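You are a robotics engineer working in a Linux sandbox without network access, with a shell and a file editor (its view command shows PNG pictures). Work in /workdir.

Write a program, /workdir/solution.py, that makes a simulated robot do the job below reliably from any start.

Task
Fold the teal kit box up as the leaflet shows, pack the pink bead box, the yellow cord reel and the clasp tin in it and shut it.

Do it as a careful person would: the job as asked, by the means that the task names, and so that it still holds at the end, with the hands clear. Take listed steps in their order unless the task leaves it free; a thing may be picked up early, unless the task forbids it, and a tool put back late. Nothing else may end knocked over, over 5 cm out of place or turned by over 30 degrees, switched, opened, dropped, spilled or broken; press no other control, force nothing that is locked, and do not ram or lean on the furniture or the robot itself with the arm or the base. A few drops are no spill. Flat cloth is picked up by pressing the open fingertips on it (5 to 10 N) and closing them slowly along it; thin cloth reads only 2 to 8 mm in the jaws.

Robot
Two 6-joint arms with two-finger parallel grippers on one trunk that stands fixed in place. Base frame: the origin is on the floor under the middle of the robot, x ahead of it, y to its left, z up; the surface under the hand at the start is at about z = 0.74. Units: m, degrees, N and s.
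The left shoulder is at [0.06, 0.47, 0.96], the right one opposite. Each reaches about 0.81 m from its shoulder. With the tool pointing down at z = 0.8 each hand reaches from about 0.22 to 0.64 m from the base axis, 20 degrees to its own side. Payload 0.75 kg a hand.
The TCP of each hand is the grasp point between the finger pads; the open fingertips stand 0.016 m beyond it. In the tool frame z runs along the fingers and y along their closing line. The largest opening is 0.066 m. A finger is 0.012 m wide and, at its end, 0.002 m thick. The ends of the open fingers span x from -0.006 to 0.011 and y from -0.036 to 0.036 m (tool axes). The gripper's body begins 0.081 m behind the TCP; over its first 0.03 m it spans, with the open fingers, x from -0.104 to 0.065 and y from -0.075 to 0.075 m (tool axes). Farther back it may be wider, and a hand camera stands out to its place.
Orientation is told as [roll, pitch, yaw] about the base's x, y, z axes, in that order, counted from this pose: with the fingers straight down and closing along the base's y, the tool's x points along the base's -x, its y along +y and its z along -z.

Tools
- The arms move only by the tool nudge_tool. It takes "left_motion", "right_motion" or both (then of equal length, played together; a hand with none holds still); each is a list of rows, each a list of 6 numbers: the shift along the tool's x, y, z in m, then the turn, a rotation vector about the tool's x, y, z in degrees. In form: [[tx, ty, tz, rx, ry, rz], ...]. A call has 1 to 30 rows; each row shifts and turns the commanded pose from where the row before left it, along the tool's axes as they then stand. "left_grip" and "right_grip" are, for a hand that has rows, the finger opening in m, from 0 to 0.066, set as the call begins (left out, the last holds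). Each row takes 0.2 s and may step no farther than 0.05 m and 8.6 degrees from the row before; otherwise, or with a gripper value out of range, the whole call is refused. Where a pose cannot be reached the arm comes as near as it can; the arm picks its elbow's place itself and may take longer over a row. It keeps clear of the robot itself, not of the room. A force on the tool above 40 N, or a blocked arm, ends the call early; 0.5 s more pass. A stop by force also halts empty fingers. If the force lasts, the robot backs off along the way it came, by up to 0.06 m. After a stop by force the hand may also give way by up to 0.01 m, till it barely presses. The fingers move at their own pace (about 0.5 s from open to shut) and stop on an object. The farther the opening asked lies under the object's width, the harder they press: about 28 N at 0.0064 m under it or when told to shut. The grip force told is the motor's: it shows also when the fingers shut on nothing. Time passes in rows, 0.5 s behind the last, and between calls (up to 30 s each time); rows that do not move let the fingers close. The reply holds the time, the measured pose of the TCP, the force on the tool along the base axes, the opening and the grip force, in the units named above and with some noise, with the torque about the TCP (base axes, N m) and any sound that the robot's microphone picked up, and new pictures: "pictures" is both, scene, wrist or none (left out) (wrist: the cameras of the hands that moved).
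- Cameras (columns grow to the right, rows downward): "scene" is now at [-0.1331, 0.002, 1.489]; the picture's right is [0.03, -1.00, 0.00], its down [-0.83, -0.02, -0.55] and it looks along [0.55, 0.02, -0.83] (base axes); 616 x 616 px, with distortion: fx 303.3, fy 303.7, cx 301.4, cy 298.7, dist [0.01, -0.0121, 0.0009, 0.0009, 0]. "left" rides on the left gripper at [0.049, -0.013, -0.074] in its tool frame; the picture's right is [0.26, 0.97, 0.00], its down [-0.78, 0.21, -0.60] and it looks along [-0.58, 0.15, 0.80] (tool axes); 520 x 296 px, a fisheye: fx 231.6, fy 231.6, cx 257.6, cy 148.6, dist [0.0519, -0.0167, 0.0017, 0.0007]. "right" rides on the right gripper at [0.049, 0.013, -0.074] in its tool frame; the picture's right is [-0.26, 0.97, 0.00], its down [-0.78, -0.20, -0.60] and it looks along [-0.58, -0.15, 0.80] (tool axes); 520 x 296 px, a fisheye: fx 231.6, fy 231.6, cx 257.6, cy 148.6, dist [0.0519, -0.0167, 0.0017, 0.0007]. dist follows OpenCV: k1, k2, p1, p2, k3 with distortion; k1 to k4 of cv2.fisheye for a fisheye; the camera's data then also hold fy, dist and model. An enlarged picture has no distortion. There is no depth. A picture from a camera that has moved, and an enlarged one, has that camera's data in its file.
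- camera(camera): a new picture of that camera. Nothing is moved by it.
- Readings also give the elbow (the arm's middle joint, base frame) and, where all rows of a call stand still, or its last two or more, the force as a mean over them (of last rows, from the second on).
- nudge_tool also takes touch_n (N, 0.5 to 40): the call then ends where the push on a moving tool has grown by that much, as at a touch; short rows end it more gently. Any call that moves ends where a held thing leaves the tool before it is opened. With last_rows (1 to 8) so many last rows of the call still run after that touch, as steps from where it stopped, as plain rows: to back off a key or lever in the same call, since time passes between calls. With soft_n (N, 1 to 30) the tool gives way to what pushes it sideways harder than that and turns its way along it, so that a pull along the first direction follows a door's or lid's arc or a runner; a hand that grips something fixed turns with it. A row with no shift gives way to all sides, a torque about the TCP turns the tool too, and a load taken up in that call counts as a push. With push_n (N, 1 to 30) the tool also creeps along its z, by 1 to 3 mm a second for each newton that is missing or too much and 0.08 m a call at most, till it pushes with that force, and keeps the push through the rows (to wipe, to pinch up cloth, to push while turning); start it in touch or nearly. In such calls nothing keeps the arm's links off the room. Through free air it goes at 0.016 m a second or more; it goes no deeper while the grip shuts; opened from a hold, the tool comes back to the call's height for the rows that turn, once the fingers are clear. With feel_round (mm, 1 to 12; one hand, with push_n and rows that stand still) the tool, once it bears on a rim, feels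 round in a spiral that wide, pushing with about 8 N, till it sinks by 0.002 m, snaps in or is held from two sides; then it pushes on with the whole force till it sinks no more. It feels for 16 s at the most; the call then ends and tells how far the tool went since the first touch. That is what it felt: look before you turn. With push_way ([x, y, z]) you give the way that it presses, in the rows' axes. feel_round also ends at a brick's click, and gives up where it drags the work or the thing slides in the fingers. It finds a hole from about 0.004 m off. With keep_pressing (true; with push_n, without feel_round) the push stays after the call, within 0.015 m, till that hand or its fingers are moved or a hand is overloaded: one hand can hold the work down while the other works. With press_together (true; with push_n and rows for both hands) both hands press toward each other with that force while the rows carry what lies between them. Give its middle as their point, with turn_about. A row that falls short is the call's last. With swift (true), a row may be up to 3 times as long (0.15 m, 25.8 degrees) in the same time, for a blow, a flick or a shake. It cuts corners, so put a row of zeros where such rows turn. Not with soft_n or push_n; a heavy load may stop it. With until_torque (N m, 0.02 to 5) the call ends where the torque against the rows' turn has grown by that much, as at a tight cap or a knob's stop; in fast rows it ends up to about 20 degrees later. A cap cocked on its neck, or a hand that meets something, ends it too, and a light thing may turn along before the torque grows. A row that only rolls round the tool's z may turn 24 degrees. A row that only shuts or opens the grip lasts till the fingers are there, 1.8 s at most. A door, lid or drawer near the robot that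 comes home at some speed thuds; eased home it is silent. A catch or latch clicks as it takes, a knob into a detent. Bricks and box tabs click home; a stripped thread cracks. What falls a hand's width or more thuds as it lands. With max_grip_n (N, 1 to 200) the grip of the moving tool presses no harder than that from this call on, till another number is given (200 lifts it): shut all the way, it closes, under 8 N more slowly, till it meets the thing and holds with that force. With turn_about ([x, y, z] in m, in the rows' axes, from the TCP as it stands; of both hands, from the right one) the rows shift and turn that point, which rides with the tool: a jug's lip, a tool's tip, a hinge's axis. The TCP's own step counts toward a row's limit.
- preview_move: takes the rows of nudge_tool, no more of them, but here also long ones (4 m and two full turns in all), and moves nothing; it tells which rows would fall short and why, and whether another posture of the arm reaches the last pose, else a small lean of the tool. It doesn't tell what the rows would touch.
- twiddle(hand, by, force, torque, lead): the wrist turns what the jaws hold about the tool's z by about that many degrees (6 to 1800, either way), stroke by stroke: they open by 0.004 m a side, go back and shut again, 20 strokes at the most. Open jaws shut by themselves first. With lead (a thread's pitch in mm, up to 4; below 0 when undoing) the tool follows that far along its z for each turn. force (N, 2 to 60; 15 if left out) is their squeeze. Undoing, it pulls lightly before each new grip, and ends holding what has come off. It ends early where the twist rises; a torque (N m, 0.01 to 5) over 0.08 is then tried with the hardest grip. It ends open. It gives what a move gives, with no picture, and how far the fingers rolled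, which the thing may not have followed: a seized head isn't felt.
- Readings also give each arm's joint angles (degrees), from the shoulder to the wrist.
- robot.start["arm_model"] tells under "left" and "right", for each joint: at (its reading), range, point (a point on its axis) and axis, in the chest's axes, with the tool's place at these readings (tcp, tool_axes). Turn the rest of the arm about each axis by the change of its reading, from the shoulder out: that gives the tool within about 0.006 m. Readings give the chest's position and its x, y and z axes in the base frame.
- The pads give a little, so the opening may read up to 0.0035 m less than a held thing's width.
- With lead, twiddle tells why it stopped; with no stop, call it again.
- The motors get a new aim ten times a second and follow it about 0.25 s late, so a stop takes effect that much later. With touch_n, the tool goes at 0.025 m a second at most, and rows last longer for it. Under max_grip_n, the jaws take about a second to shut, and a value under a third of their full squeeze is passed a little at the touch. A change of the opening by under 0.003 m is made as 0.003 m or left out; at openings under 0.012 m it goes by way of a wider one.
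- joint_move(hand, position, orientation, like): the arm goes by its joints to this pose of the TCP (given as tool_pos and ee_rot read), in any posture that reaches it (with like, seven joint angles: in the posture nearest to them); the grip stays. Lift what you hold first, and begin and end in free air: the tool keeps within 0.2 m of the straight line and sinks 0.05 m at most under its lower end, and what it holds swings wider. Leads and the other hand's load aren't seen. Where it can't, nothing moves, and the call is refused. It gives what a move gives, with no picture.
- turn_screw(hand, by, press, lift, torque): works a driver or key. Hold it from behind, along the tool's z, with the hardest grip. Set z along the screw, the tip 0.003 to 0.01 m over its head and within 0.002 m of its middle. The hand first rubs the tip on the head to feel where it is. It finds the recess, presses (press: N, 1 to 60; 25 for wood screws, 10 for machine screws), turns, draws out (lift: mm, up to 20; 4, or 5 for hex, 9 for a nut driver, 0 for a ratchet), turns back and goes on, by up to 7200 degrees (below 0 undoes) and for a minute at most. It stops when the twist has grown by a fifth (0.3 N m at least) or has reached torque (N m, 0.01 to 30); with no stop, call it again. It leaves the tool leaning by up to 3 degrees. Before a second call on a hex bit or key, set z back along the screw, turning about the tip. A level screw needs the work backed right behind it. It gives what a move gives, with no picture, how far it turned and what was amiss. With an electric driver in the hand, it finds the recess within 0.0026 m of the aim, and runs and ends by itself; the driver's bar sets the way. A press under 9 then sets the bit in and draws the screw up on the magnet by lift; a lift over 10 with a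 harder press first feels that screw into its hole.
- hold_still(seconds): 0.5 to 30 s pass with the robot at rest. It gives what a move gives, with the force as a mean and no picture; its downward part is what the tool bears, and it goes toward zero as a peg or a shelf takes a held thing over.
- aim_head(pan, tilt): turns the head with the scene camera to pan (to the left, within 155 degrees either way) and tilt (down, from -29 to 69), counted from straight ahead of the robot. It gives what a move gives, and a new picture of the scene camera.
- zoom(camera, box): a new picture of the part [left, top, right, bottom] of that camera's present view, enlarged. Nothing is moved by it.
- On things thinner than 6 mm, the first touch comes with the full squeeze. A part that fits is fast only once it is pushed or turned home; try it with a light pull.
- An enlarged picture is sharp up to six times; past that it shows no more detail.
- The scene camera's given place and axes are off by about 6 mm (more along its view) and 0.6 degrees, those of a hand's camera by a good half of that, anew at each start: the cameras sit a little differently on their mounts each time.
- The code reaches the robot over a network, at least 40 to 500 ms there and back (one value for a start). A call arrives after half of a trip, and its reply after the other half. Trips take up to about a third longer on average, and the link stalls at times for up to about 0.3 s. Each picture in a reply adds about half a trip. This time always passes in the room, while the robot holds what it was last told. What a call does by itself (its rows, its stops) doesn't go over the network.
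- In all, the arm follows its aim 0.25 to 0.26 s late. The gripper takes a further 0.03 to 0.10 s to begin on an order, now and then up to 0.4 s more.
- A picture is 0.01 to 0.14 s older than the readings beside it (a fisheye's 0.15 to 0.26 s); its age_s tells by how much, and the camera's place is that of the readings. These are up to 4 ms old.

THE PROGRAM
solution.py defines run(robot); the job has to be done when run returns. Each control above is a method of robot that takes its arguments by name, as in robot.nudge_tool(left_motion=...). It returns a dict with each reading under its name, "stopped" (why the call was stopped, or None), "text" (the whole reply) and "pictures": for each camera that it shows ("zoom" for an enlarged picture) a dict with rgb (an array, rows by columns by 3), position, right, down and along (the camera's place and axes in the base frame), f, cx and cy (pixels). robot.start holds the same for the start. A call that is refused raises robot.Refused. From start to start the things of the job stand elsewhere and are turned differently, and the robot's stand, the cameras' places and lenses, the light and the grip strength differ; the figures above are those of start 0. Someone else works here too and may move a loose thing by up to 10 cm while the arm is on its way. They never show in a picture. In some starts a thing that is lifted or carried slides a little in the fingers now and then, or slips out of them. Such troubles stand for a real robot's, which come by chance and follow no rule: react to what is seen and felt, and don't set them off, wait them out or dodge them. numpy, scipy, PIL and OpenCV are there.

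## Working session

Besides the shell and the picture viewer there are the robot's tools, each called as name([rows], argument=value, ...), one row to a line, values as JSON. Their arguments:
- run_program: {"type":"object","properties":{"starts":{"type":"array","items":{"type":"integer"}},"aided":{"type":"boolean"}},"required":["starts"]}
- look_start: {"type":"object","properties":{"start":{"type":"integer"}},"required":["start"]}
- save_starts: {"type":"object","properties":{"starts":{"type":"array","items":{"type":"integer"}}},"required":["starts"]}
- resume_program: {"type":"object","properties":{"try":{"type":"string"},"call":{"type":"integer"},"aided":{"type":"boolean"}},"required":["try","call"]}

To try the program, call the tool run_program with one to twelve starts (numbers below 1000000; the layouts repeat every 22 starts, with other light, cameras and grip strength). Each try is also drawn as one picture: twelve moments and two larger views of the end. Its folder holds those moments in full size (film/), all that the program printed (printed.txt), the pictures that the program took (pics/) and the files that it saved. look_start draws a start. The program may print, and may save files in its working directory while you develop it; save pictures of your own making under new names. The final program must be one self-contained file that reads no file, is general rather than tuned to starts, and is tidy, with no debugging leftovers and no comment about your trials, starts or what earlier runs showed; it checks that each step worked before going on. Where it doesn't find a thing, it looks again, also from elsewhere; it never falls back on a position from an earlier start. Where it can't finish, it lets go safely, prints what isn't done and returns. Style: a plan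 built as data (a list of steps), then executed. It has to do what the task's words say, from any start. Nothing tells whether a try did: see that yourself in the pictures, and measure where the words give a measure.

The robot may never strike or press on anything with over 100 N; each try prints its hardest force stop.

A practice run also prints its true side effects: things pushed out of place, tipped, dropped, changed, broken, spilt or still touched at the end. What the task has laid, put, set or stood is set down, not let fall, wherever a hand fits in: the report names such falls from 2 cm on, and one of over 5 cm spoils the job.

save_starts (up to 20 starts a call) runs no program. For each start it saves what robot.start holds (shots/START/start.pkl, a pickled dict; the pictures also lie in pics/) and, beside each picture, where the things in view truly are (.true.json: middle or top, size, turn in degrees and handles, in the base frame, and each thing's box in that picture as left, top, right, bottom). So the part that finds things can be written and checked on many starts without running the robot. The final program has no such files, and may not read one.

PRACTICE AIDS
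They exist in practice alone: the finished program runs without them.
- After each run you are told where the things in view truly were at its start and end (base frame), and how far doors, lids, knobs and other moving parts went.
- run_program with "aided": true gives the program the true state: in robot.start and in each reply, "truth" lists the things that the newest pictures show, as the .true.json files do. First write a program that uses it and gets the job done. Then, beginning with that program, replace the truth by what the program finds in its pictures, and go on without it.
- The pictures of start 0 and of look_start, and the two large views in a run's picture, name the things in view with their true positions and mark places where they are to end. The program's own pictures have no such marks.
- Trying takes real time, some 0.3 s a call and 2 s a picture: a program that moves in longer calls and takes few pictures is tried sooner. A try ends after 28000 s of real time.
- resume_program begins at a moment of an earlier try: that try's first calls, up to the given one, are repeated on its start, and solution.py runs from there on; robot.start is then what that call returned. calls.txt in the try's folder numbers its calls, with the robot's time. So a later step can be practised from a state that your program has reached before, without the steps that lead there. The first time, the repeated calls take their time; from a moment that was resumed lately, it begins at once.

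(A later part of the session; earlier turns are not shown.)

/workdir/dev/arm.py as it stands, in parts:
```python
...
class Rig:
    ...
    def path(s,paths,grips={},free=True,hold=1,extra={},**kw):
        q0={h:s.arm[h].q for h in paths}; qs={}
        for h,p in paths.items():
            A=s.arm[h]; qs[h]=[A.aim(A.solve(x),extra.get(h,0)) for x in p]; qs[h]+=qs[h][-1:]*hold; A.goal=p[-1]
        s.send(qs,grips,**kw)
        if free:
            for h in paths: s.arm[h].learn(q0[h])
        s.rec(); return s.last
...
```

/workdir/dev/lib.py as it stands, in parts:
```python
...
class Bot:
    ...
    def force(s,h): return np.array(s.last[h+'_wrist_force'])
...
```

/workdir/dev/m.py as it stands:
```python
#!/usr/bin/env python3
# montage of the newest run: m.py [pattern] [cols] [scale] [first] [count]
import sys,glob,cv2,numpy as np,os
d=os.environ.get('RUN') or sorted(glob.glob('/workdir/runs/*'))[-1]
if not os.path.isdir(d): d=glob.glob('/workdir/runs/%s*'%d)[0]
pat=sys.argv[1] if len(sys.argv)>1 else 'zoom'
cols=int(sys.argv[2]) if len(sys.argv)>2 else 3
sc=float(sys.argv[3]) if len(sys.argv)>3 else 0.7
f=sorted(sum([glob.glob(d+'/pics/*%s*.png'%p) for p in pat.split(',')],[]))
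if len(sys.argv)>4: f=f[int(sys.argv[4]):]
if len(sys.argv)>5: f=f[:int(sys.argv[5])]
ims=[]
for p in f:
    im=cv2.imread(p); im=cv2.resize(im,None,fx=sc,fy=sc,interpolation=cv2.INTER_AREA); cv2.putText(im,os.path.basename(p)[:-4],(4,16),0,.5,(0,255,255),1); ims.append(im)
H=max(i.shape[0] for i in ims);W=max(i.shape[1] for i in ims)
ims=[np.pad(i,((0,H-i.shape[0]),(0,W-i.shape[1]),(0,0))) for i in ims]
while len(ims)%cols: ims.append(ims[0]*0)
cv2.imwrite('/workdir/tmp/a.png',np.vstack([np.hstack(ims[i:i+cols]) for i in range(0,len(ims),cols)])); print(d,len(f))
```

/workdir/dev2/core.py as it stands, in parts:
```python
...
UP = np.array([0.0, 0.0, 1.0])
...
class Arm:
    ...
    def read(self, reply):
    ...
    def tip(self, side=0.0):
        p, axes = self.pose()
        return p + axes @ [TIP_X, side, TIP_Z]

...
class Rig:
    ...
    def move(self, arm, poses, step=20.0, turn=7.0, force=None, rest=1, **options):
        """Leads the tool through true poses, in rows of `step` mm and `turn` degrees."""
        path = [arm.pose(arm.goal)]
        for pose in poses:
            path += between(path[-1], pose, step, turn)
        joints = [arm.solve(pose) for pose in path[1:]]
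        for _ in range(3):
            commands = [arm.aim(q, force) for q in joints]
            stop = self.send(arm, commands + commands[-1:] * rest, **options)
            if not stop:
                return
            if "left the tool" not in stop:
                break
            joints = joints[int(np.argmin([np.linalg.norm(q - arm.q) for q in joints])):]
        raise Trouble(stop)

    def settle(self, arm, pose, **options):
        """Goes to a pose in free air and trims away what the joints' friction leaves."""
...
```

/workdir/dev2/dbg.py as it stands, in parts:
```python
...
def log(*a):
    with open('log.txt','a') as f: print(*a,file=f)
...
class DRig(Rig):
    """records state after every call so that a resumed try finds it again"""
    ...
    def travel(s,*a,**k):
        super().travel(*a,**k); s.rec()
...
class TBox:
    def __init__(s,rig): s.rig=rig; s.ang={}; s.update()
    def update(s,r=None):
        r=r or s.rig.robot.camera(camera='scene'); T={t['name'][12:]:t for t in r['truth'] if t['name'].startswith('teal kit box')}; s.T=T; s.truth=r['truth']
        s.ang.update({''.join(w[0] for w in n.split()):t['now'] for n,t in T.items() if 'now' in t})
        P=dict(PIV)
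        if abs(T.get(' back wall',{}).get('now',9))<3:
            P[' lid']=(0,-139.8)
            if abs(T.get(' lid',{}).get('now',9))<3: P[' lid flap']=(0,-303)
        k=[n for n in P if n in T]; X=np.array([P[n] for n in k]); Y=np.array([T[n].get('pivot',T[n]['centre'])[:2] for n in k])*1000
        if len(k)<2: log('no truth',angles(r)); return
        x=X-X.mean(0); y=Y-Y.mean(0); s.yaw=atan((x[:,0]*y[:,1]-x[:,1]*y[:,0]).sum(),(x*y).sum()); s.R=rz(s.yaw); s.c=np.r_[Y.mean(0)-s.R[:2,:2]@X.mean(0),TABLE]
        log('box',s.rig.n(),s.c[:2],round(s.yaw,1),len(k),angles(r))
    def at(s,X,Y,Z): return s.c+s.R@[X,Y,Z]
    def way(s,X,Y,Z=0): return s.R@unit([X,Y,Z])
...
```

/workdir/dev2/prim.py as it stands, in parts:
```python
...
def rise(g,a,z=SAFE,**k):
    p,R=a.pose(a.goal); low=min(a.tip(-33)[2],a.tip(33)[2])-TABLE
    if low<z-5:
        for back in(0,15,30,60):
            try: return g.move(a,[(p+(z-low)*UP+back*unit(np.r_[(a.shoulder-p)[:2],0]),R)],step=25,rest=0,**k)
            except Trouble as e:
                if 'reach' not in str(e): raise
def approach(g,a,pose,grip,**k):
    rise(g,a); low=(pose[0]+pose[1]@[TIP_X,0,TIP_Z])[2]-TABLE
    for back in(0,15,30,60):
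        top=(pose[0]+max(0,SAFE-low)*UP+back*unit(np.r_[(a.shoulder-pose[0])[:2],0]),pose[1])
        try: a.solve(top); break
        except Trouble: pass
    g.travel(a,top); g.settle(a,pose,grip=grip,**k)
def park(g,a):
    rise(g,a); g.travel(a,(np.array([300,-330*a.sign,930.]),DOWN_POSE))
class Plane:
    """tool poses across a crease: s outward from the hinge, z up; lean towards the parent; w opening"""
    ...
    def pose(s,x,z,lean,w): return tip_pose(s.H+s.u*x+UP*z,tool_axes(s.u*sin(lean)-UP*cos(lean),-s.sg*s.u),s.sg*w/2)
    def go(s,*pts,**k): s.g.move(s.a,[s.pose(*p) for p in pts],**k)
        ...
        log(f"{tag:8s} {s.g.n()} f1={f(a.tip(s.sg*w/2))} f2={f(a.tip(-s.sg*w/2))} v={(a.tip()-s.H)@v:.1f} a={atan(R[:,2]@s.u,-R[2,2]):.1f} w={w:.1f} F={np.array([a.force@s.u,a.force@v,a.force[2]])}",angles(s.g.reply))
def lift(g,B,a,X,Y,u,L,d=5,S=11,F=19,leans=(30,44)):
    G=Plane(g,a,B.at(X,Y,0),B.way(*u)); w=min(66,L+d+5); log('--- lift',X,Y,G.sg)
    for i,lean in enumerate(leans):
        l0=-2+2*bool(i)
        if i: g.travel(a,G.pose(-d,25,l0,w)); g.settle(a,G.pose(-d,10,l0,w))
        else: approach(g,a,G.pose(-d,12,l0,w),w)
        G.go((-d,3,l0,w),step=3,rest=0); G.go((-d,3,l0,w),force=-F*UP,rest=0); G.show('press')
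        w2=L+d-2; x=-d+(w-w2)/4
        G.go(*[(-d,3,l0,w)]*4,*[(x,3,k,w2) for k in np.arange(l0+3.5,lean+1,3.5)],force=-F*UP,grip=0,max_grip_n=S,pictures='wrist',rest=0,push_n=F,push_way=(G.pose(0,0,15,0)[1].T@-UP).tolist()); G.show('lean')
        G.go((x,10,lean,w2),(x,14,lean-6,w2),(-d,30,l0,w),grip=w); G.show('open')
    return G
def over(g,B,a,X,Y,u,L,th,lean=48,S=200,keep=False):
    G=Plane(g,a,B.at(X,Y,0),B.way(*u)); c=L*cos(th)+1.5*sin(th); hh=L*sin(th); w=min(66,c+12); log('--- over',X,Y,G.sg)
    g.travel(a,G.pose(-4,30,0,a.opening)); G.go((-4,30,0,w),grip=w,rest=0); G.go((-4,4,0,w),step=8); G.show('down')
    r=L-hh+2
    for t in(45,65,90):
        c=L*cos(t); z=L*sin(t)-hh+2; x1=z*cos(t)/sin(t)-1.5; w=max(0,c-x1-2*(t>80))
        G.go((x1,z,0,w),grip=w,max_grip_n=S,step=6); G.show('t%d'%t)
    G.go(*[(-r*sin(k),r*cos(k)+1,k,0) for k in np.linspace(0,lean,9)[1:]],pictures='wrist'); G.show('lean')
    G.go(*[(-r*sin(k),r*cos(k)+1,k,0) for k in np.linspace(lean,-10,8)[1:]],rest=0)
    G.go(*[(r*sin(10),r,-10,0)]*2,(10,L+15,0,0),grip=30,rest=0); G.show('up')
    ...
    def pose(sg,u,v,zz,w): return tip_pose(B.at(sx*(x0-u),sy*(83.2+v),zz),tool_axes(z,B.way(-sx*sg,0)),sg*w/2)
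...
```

```bash
cd /workdir; dev/l | cut -c1-150; tail -1 runs/030*/printed.txt
```

```text
resumed /workdir/runs/029_start8/st.pkl
box #2 [399.4  85.6] -3.0 5 
--- lift 0 139.5 -1
press    #6 f1=[-2.3  0.5] f2=[63.7 -1.9] v=2.1 a=-2.1 w=66.0 F=[-1.9 -0.8 14. ] 
lean     #7 f1=[-1.2  2.7] f2=[50.6 30.8] v=2.3 a=28.5 w=58.9 F=[ 7.6  3.2 18.6] iw=21.1 wt=15.1
open     #8 f1=[-3.5 28.9] f2=[62.4 26.9] v=-0.0 a=-1.7 w=66.0 F=[-2.4 -3.9 -2.7] iw=4.3
press    #12 f1=[-3.7  0.7] f2=[62.3  0.7] v=1.9 a=0.0 w=66.0 F=[-1.9 -4.  14.3] iw=4.3
lean     #13 f1=[0.8 3.8] f2=[41.8 39.3] v=2.1 a=40.8 w=54.2 F=[ 8.9  4.1 20.7] iw=37.8 wt=13.5
open     #14 f1=[-3.6 28.7] f2=[62.4 28.8] v=0.6 a=0.0 w=66.0 F=[-2.5 -3.  -0.9] iw=13.9
box #15 [399.6  80.2] -3.1 7 iw=13.9
--- lift 86.6 30 -1
press    #22 f1=[-6.6  1.1] f2=[55.6 -1.3] v=0.8 a=-2.2 w=62.2 F=[ 0.2 -0.7 16.8] iw=13.9
lean     #23 f1=[-2.1  2.7] f2=[18.  13.2] v=3.7 a=27.5 w=22.7 F=[-2.2 -1.6 10.3] iw=13.9 ls=11.6
open     #24 f1=[-5.3 29.8] f2=[58.2 27.4] v=2.1 a=-2.2 w=63.5 F=[-5.8  5.5  0.1] iw=13.9 ls=11.6
press    #29 f1=[-4.6  1.3] f2=[58.6  1.2] v=-0.2 a=-0.1 w=63.2 F=[ 5.4 -5.1 19.2] iw=13.9 ls=7.7
lean     #30 f1=[-6.   4.8] f2=[30.9 36.4] v=1.8 a=40.6 w=48.6 F=[ 6.  -5.  15.3] iw=13.9 ls=45.3
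open     #31 f1=[-5.8 30.3] f2=[57.8 30.5] v=1.2 a=0.2 w=63.6 F=[-6.3  3.7  0.6] iw=13.9 ls=18.3
box #32 [389.8  82.6] -1.2 5 iw=13.9 ls=18.3
--- over 86.6 30 -1
down     #35 f1=[-6.1  3.4] f2=[57.5  3.1] v=0.2 a=-0.2 w=63.6 F=[-2.5  0.6  0.9] iw=13.9 ls=18.3
t45      #36 f1=[20.5 23.8] f2=[37.9 23.7] v=-0.9 a=-0.2 w=17.4 F=[-1.3  0.4 -1.8] iw=13.9 ls=40.2
t65      #37 f1=[12.2 34.1] f2=[23.2 34. ] v=-0.4 a=-0.1 w=11.0 F=[ 5.5 -3.5 -0.2] iw=13.9 ls=52.6
t90      #38 f1=[-3.9 38.9] f2=[ 1.3 38.9] v=0.3 a=-0.0 w=5.2 F=[ 6.6 -3.9 -0.3] iw=13.9 ls=71.8
lean     #39 f1=[-29.5  27.8] f2=[-28.1  29.5] v=-2.3 a=48.1 w=2.2 F=[ 0.  -0.5  3.7] iw=13.9 ls=135.7
up       #41 f1=[-4.9 68.1] f2=[25.  68.1] v=0.0 a=-0.0 w=29.9 F=[ 5.9 -4.5 -0.5] iw=13.9 ls=72.6
box #42 [390.4  84.4] -1.0 5 iw=13.9 ls=72.6
--- lift -86.6 30 1
press    #47 f1=[-3.1  1. ] f2=[59.9 -1.5] v=-2.2 a=-2.3 w=63.1 F=[-2.3  3.2 19.3] iw=13.9 ls=72.6
lean     #48 f1=[0.8 1.7] f2=[44.2 25. ] v=-3.0 a=28.3 w=49.2 F=[ 6.3 -2.2 13.5] iw=13.9 ls=72.4 rs=30.1
open     #49 f1=[-3.7 29. ] f2=[59.4 26.9] v=-0.2 a=-1.9 w=63.1 F=[-1.5  2.8 -1.9] iw=13.9 ls=72.3 rs=9.9
press    #53 f1=[-5.1  1. ] f2=[58.   0.9] v=-2.0 a=-0.1 w=63.1 F=[-1.6  3.1 17.9] iw=13.9 ls=72.3 rs=9.9
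lean     #54 f1=[-0.8  1.6] f2=[36.7 33.8] v=-2.7 a=40.7 w=49.4 F=[ 8.3 -4.5 17.2] iw=13.9 ls=72.3 rs=51.2
open     #55 f1=[-5.3 28.4] f2=[58.1 28.7] v=0.3 a=0.3 w=63.4 F=[-2.   2.9 -2.3] iw=13.9 ls=72.2 rs=22.5
box #56 [393.8  83.4] -1.8 5 iw=13.9 ls=72.2 rs=22.5
--- over -86.6 30 1
down     #59 f1=[-5.7  4.3] f2=[57.7  4.2] v=-0.8 a=-0.1 w=63.4 F=[-0.2  0.1  1.4] iw=13.9 ls=72.2 rs=22.5
    > stopped in row 4 (left hand): the held thing left the tool; the commanded pose is now the measured one
    > stopped in row 1 (left hand): the held thing left the tool; the commanded pose is now the measured one
t45      #62 f1=[15.4 23.2] f2=[35.4 23.1] v=3.4 a=-0.3 w=20.0 F=[ 1.7 -2.7  0.2] iw=13.8 ls=71.9 rs=31.2
t65      #63 f1=[ 8.8 37. ] f2=[20.2 36.9] v=3.3 a=-0.5 w=11.4 F=[ 0.7  0.2 -1.8] iw=13.8 ls=71.8 rs=46.2
t90      #64 f1=[-7.6 43.9] f2=[-1.6 43.8] v=3.8 a=-0.6 w=6.0 F=[ 2.6 -2.9  1.3] iw=13.8 ls=71.7 rs=65.1
lean     #65 f1=[-32.2  33.7] f2=[-28.8  37.3] v=3.4 a=47.0 w=5.0 F=[ 3.6 -2.6  2.2] iw=13.8 ls=71.6 rs=119.5
up       #67 f1=[-7.  75.6] f2=[23.4 75.1] v=3.0 a=-0.9 w=30.4 F=[-0.1 -0.8 -1.9] iw=13.8 ls=71.6 rs=63.7
box #68 [396.2  79.4] -1.5 5 iw=13.8 ls=71.6 rs=63.7
hold #75 [1.4 0.2 1.7] [ 1.2  1.9 15.2] [ 47.6  44.5  84.9  26.5  34.8 -64.1]
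box #76 [396.4  79.7] -1.6 6 iw=13.8 ls=71.6 rs=63.7
--- ear 1 1
t120 #80 u,v,z [ 36.  -14.   36.2] 66.0 [-4.8  1.8  1.2] iw=13.8 lfe=118.3 ls=68.5 rs=63.7
w15 #83 u,v,z [ 12.3 -35.4  36.1] 13.4 [-5.1  3.6  1.3] iw=13.8 lfe=168.7 ls=74.3 rs=63.7
up #84 u,v,z [ 45.2 -39.4  99.5] 65.6 [ 0.3  0.5 -2.5] lfe=90.2 ls=66.3 rs=63.7
box #85 [396.5  79.6] -1.6 6 lfe=90.2 ls=66.3 rs=63.7
--- ear -1 1
t120 #89 u,v,z [ 34.8 -13.5  35.4] 65.6 [-1.5  1.3  2.5] iw=13.8 ls=66.3 rfe=111.4 rs=61.1
w15 #92 u,v,z [ 12.3 -35.3  33.5] 15.0 [ 1.3 -0.5 -2.2] iw=13.8 ls=66.3 rfe=164.9 rs=78.7
up #93 u,v,z [ 42.8 -36.5  98.4] 66.0 [-0.2 -0.5 -2.3] iw=13.8 ls=66.3 rfe=88.3 rs=59.8
box #94 [396.2  79.5] -1.4 6 ls=66.3 rfe=88.3 rs=59.8
hold #103 [ 2.1 -0.2 -1.3] [ 3.6 -4.3 13.2] [ 32.2  32.3 106.9  23.5  35.6 -77.2]
box #104 [394.8  77.8] -1.3 5 iw=13.8 lfe=90.1 ls=66.3 rfe=88.2 rs=59.8
--- ear 1 -1
t120 #109 u,v,z [ 35.1 -12.6  33.2] 66.0 [-4.6 -5.4  1.7] iw=13.8 lbe=121.6 lfe=90.1 ls=68.3 rfe=88.2 rs=59.8
w15 #112 u,v,z [ 12.8 -34.   33.1] 13.3 [-6.1 -6.4  1.8] iw=13.8 lbe=170.3 lfe=90.1 ls=73.5 rfe=88.2 rs=59.8
up #113 u,v,z [ 46.3 -38.2  97.9] 66.0 [-0.4 -0.4 -2.7] iw=13.8 lbe=90.6 lfe=90.1 ls=66.2 rfe=88.2 rs=59.8
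box #114 [394.8  78. ] -1.3 5 iw=13.8 lbe=90.5 lfe=90.1 ls=66.2 rfe=88.2 rs=59.8
--- ear -1 -1
    > right hand out of reach, approached as far as the arm can: row 4 (row 4: the arm would meet the robot's body; short by 0.012 m and 0.0 degrees)
core.Trouble: the arm fell short of a pose
```

```bash
cd /workdir
python3 - <<'EOF'
s=open('/workdir/dev2/prim.py').read()
a=s.index("def lift("); b=s.index("def over(")
s=s[:a]+'''def lift(g,B,a,X,Y,u,L,key,d=5,S=11,F=19,leans=(22,32,44),rate=3.5):
    G=Plane(g,a,B.at(X,Y,0),B.way(*u)); w=min(66,L+d+5); out=f'lift {key:4s} S={S} F={F} rate={rate} '
    ang=lambda: sum(t['now'] for t in g.reply.get('truth',[]) if 'now' in t and ''.join(w[0] for w in t['name'].split()[3:]) in key.split('+'))
    for i,lean in enumerate(leans):
        l0=-2+2*bool(i)
        if i: g.travel(a,G.pose(-d,25,l0,w)); g.settle(a,G.pose(-d,10,l0,w))
        else: approach(g,a,G.pose(-d,12,l0,w),w)
        G.go((-d,3,l0,w),step=3,rest=0); G.go((-d,3,l0,w),force=-F*UP,rest=0)
        w2=L+d-2; x=-d+(w-w2)/4
        G.go(*[(-d,3,l0,w)]*4,*[(x,3,k,w2) for k in np.linspace(l0,lean,int((lean-l0)/rate)+1)[1:]],force=-F*UP,grip=L-8,max_grip_n=S,pictures='wrist',rest=0,push_n=F,push_way=(G.pose(0,0,15,0)[1].T@-UP).tolist())
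        out+=f'| {lean}: th={ang():.0f} w-L={a.opening-L:.1f} x1={(a.tip(G.sg*a.opening/2)-G.H)@G.u:.1f} N={a.force[2]:.0f} S={g.reply[a.name+"_finger_force"]:.0f} '
        G.go((x,10,lean,w2),(x,14,lean-6,w2),(-d,30,l0,w),grip=w,pictures='wrist'); out+=f'rest={ang():.0f} '
    log(out); return G
'''+s[b:]
open('/workdir/dev2/prim.py','w').write(s)
s=open('/workdir/dev2/core.py').read()
s=s.replace('''            joints = joints[int(np.argmin([np.linalg.norm(q - arm.q) for q in joints])):]
''','''            joints = joints[int(np.argmin([np.linalg.norm(q - arm.q) for q in joints])):]
            self.travel(arm, arm.pose(joints[0]))
''')
open('/workdir/dev2/core.py','w').write(s)
s=open('/workdir/dev2/dbg.py').read()
s=s.replace("def update(s,r=None):","def update(s,r=None,quiet=False):").replace("        log('box',","        if not quiet: log('box',")
open('/workdir/dev2/dbg.py','w').write(s)
EOF
cat > solution.py <<'EOF'
import sys; sys.path.insert(0,'/workdir/dev2')
from prim import *
def run(robot):
    g=DRig(robot); B=TBox(g)
    for a,X,Y,u,L,key,k in((g.L,86.6,30,(1,0),53.2,'ls',dict(S=7)),(g.L,-86.6,30,(-1,0),53.2,'rs',dict(S=7)),(g.L,0,139.5,(0,1),57.7,'iw+wt',dict(S=7,d=4)),
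        (g.R,82,-240,(1,0),44.4,'llw',dict(S=7)),(g.R,-82,-240,(-1,0),44.4,'rlw',dict(S=9)),(g.R,0,-303,(0,-1),45,'lf',dict(S=5))):
        if key=='llw': park(g,g.L)
        lift(g,B,a,X,Y,u,L,key,**k); rise(g,a); B.update()
EOF
```

```text
(no output)
```

resume_program(try="025_start8", call=138, aided=true)

```text
start 8: the program crashed; ended at 389 s after 60 calls; force stops 1, the hardest at 45 N; side effects: none; picture: runs/031_start8/film.png
truly, at the start (base frame, m): teal kit box middle [0.446, 0.062, 0.741], turned 180.0 degrees; pink bead box middle [0.488, 0.357, 0.75], turned -105.0 degrees; teal kit box inside top [0.446, 0.06, 0.743], turned 180.0 degrees; yellow cord reel middle [0.666, 0.228, 0.75], turned 134.0 degrees; clasp tin middle [0.611, -0.292, 0.749], turned 34.0 degrees; teal kit box right lid wing middle [0.344, -0.163, 0.741], turned to 0.0 degrees (shut 90.0, open 0.0); teal kit box right back ear middle [0.333, -0.051, 0.741], turned to 0.0 degrees (shut 90.0, open 0.0); teal kit box lid middle [0.446, -0.16, 0.741], turned to 0.0 degrees (shut 90.0, open 0.0); teal kit box back wall middle [0.446, -0.052, 0.741], turned to -0.0 degrees (shut 90.0, open 0.0); teal kit box right front ear middle [0.333, 0.174, 0.741], turned to -0.0 degrees (shut 90.0, open 0.0); teal kit box wall top middle [0.446, 0.205, 0.741], turned to -0.0 degrees (shut 90.0, open 0.0); teal kit box inner wall middle [0.446, 0.234, 0.741], turned to -0.0 degrees (shut 90.0, open 0.0); teal kit box front wall middle [0.446, 0.175, 0.741], turned to -0.0 degrees (shut 90.0, open 0.0); teal kit box lid flap middle [0.446, -0.263, 0.741], turned to 0.0 degrees (shut 90.0, open 0.0); teal kit box right side middle [0.333, 0.062, 0.741], turned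 to -0.0 degrees (shut 90.0, open 0.0); teal kit box left lid wing middle [0.549, -0.163, 0.741], turned to 0.0 degrees (shut 90.0, open 0.0)
truly, at the end (base frame, m): teal kit box middle [0.394, 0.088, 0.742], turned 178.0 degrees; pink bead box middle [0.488, 0.357, 0.75], turned -105.0 degrees; teal kit box inside top [0.394, 0.086, 0.743], turned 178.0 degrees; yellow cord reel middle [0.666, 0.228, 0.75], turned 134.0 degrees; clasp tin middle [0.611, -0.292, 0.749], turned 34.0 degrees; teal kit box wall top middle [0.399, 0.231, 0.742], turned to 1.3 degrees (shut 90.0, open 0.0); teal kit box inner wall middle [0.4, 0.26, 0.742], turned to -0.5 degrees (shut 90.0, open 0.0); teal kit box front wall middle [0.398, 0.201, 0.742], turned to -0.0 degrees (shut 90.0, open 0.0); teal kit box left front ear middle [0.508, 0.196, 0.752], turned to -0.0 degrees (shut 90.0, open 0.0); teal kit box right front ear middle [0.288, 0.204, 0.753], turned to 0.1 degrees (shut 90.0, open 0.0); teal kit box left side middle [0.505, 0.084, 0.752], turned to 23.7 degrees (shut 90.0, open 0.0); teal kit box right side middle [0.283, 0.092, 0.754], turned to 26.8 degrees (shut 90.0, open 0.0); teal kit box lid flap middle [0.382, -0.237, 0.742], turned to 0.0 degrees (shut 90.0, open 0.0); teal kit box back wall middle [0.39, -0.026, 0.742], turned to -0.0 degrees (shut 90.0, open 0.0); teal kit box right lid wing middle [0.283, -0.133, 0.742], turned to 0.0 degrees (shut 90.0, open 0.0); teal kit box left back ear middle [0.5, -0.029, 0.752], turned to 0.1 degrees (shut 90.0, open 0.0)
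truly, parts that move: teal kit box right lid wing turns from 90 (shut) to 0 (open) degrees: 0 at the start, 0 to 0 on the way, 0 at the end; teal kit box right back ear turns from 90 (shut) to 0 (open) degrees: 0 at the start, 0 to 0.5 on the way, 0.4 at the end; teal kit box lid turns from 90 (shut) to 0 (open) degrees: 0 at the start, -0.3 to 0 on the way, -0.1 at the end; teal kit box back wall turns from 90 (shut) to 0 (open) degrees: -0 at the start, -0 to 0.2 on the way, -0 at the end; teal kit box right front ear turns from 90 (shut) to 0 (open) degrees: -0 at the start, -0 to 0.1 on the way, 0.1 at the end; teal kit box wall top turns from 90 (shut) to 0 (open) degrees: -0 at the start, -0 to 13.9 on the way, 1.3 at the end; teal kit box inner wall turns from 90 (shut) to 0 (open) degrees: -0 at the start, -0.6 to 13.3 on the way, -0.5 at the end; teal kit box front wall turns from 90 (shut) to 0 (open) degrees: -0 at the start, -0.1 to 0.3 on the way, -0 at the end
Traceback (most recent call last):
  File "solution.py", line 8, in run
    lift(g,B,a,X,Y,u,L,key,**k); rise(g,a); B.update()
    ~~~~^^^^^^^^^^^^^^^^^^^^^^^
  File "/workdir/dev2/prim.py", line 45, in lift
    G.go((x,10,lean,w2),(x,14,lean-6,w2),(-d,30,l0,w),grip=w,pictures='wrist'); out+=f'rest={ang():.0f} '
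    ~~~~^^^^^^^^^^^^^^^^^^^^^^^^^^^^^^^^^^^^^^^^^^^^^^^^^^^^^^^^^^^^^^^^^^^^^^
  File "/workdir/dev2/prim.py", line 30, in go
    def go(s,*pts,**k): s.g.move(s.a,[s.pose(*p) for p in pts],**k)
                        ~~~~~~~~^^^^^^^^^^^^^^^^^^^^^^^^^^^^^^^^^^^
  File "/workdir/dev2/core.py", line 238, in move
    raise Trouble(stop)
core.Trouble: stopped in row 2 (left hand): the force on the tool passed its limit at 45 N (the readings are from after the stop); the commanded pose is now the measured one
```

```bash
cd /workdir; dev/l | sed -E 's/^(box #[0-9]+ \[[^]]*\] [-0-9.]+).*/\1/' | cut -c1-250; tail -1 runs/031*/printed.txt
```

```text
resumed /workdir/runs/030_start8/st.pkl
box #2 [399.4  85.6] -3.0
lift ls   S=7 F=19 rate=3.5 | 22: th=27 w-L=4.9 x1=-6.9 N=15 S=7 rest=8 | 32: th=42 w-L=0.6 x1=-7.0 N=13 S=5 rest=16 | 44: th=55 w-L=-4.0 x1=-3.9 N=24 S=6 rest=24 
box #28 [391.   88.4] -1.2
lift rs   S=7 F=19 rate=3.5 | 22: th=24 w-L=-0.4 x1=-0.0 N=13 S=6 rest=7 | 32: th=40 w-L=-0.4 x1=-2.4 N=15 S=6 rest=15 | 44: th=59 w-L=-4.5 x1=-0.5 N=27 S=5 rest=27 
box #49 [392.8  88.2] -2.0
    > stopped in row 2 (left hand): the force on the tool passed its limit at 45 N (the readings are from after the stop); the commanded pose is now the measured one
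core.Trouble: stopped in row 2 (left hand): the force on the tool passed its limit at 45 N (the readings are from after the stop); the commanded pose is now the measured one
```

```bash
cd /workdir; python3 - <<'EOF'
import sys; sys.path.insert(0,'dev2')
from dbg import *
H=pickle.load(open('runs/031_start8/st.pkl','rb'))
for e in H[-6:]:
    a=pickle.loads(e['s'])[0]['left']; print(e['t'],a.tip(-a.opening/2)-[394,88,740],a.tip(a.opening/2)-[394,88,740],a.opening,a.force,a.q,a.sent-a.q)
EOF
python3 dev/m.py left 3 0.8 -3 3
```

```text
374.4 [  3.4 135.5  25.2] [  5.8 201.3  25. ] 65.8 [-3.4  1.3  0.6] [ 31.5  28.4 106.5   0.8  45.7  29.3] [ 0.2 -0.1 -0.8 -0.3  0.5  0.3]
375.7 [  3.5 135.   10.4] [  6.  200.7  10.4] 65.8 [ 1.  -0.7  1.1] [ 31.7  30.5 106.5   0.5  43.6  29.5] [ 0.  -0.1  0.   0.  -0.   0.1]
377.2 [  2.7 135.4   2.9] [  5.3 201.2   2.9] 65.8 [ 1.2 -0.3  0.5] [ 31.6  31.4 106.7   0.6  42.6  29.4] [ 0.1 -0.1 -0.1 -0.   0.   0.2]
378.4 [  2.  136.3   1. ] [  4.5 202.1   0.8] 65.8 [ 4.5 -1.7 16.9] [ 31.5  31.6 106.8   0.9  42.3  29.1] [ 0.2  1.   0.7 -0.4  0.2  0.5]
386.7 [  1.5 137.3   2.8] [  2.6 179.2  27.2] 48.4 [-6.   4.6 24. ] [ 44.   43.4  86.9 -22.   73.5  53.7] [ 0.3  0.9 -0.3  0.3  0.3  0.4]
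388.1 [  2.3 137.6   3.5] [  4.  189.6  35.4] 61.0 [ 0.  -0.4 -0.8] [ 43.9  43.2  86.8 -22.9  74.8  53.5] [0. 0. 0. 0. 0. 0.]
/workdir/runs/031_start8 3
```

View /workdir/tmp/a.png

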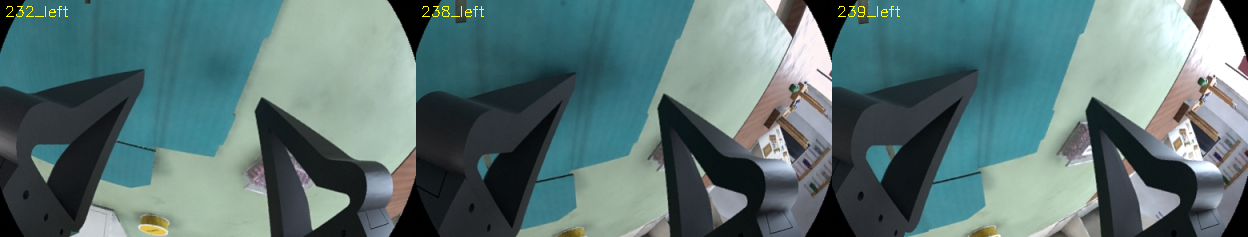

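```bash
cd /workdir; ls; ls dev2 dev runs | head -100; wc -l dev2/*.py dev/*.py
```

```text
dev
dev2
pics
runs
shots
solution.py
start0
tmp
dev:
__pycache__
arm.py
fold.py
l
lib.py
m.py
vis.py

dev2:
__pycache__
core.py
dbg.py
prim.py

runs:
003_start0
004_start8
005_start8
006_start8
007_start14
007_start8
008_start8
009_start8
010_start8
011_start8
012_start8
013_start8
014_start8
015_start8
016_start8
017_start8
018_start8
019_start8
020_start8
021_start14
021_start8
022_start8
023_start8
024_start8
025_start8
026_start8
027_start8
028_start8
029_start8
030_start8
031_start8
  251 dev2/core.py
   54 dev2/dbg.py
   86 dev2/prim.py
  138 dev/arm.py
  109 dev/fold.py
   97 dev/lib.py
   18 dev/m.py
   60 dev/vis.py
  813 total
```

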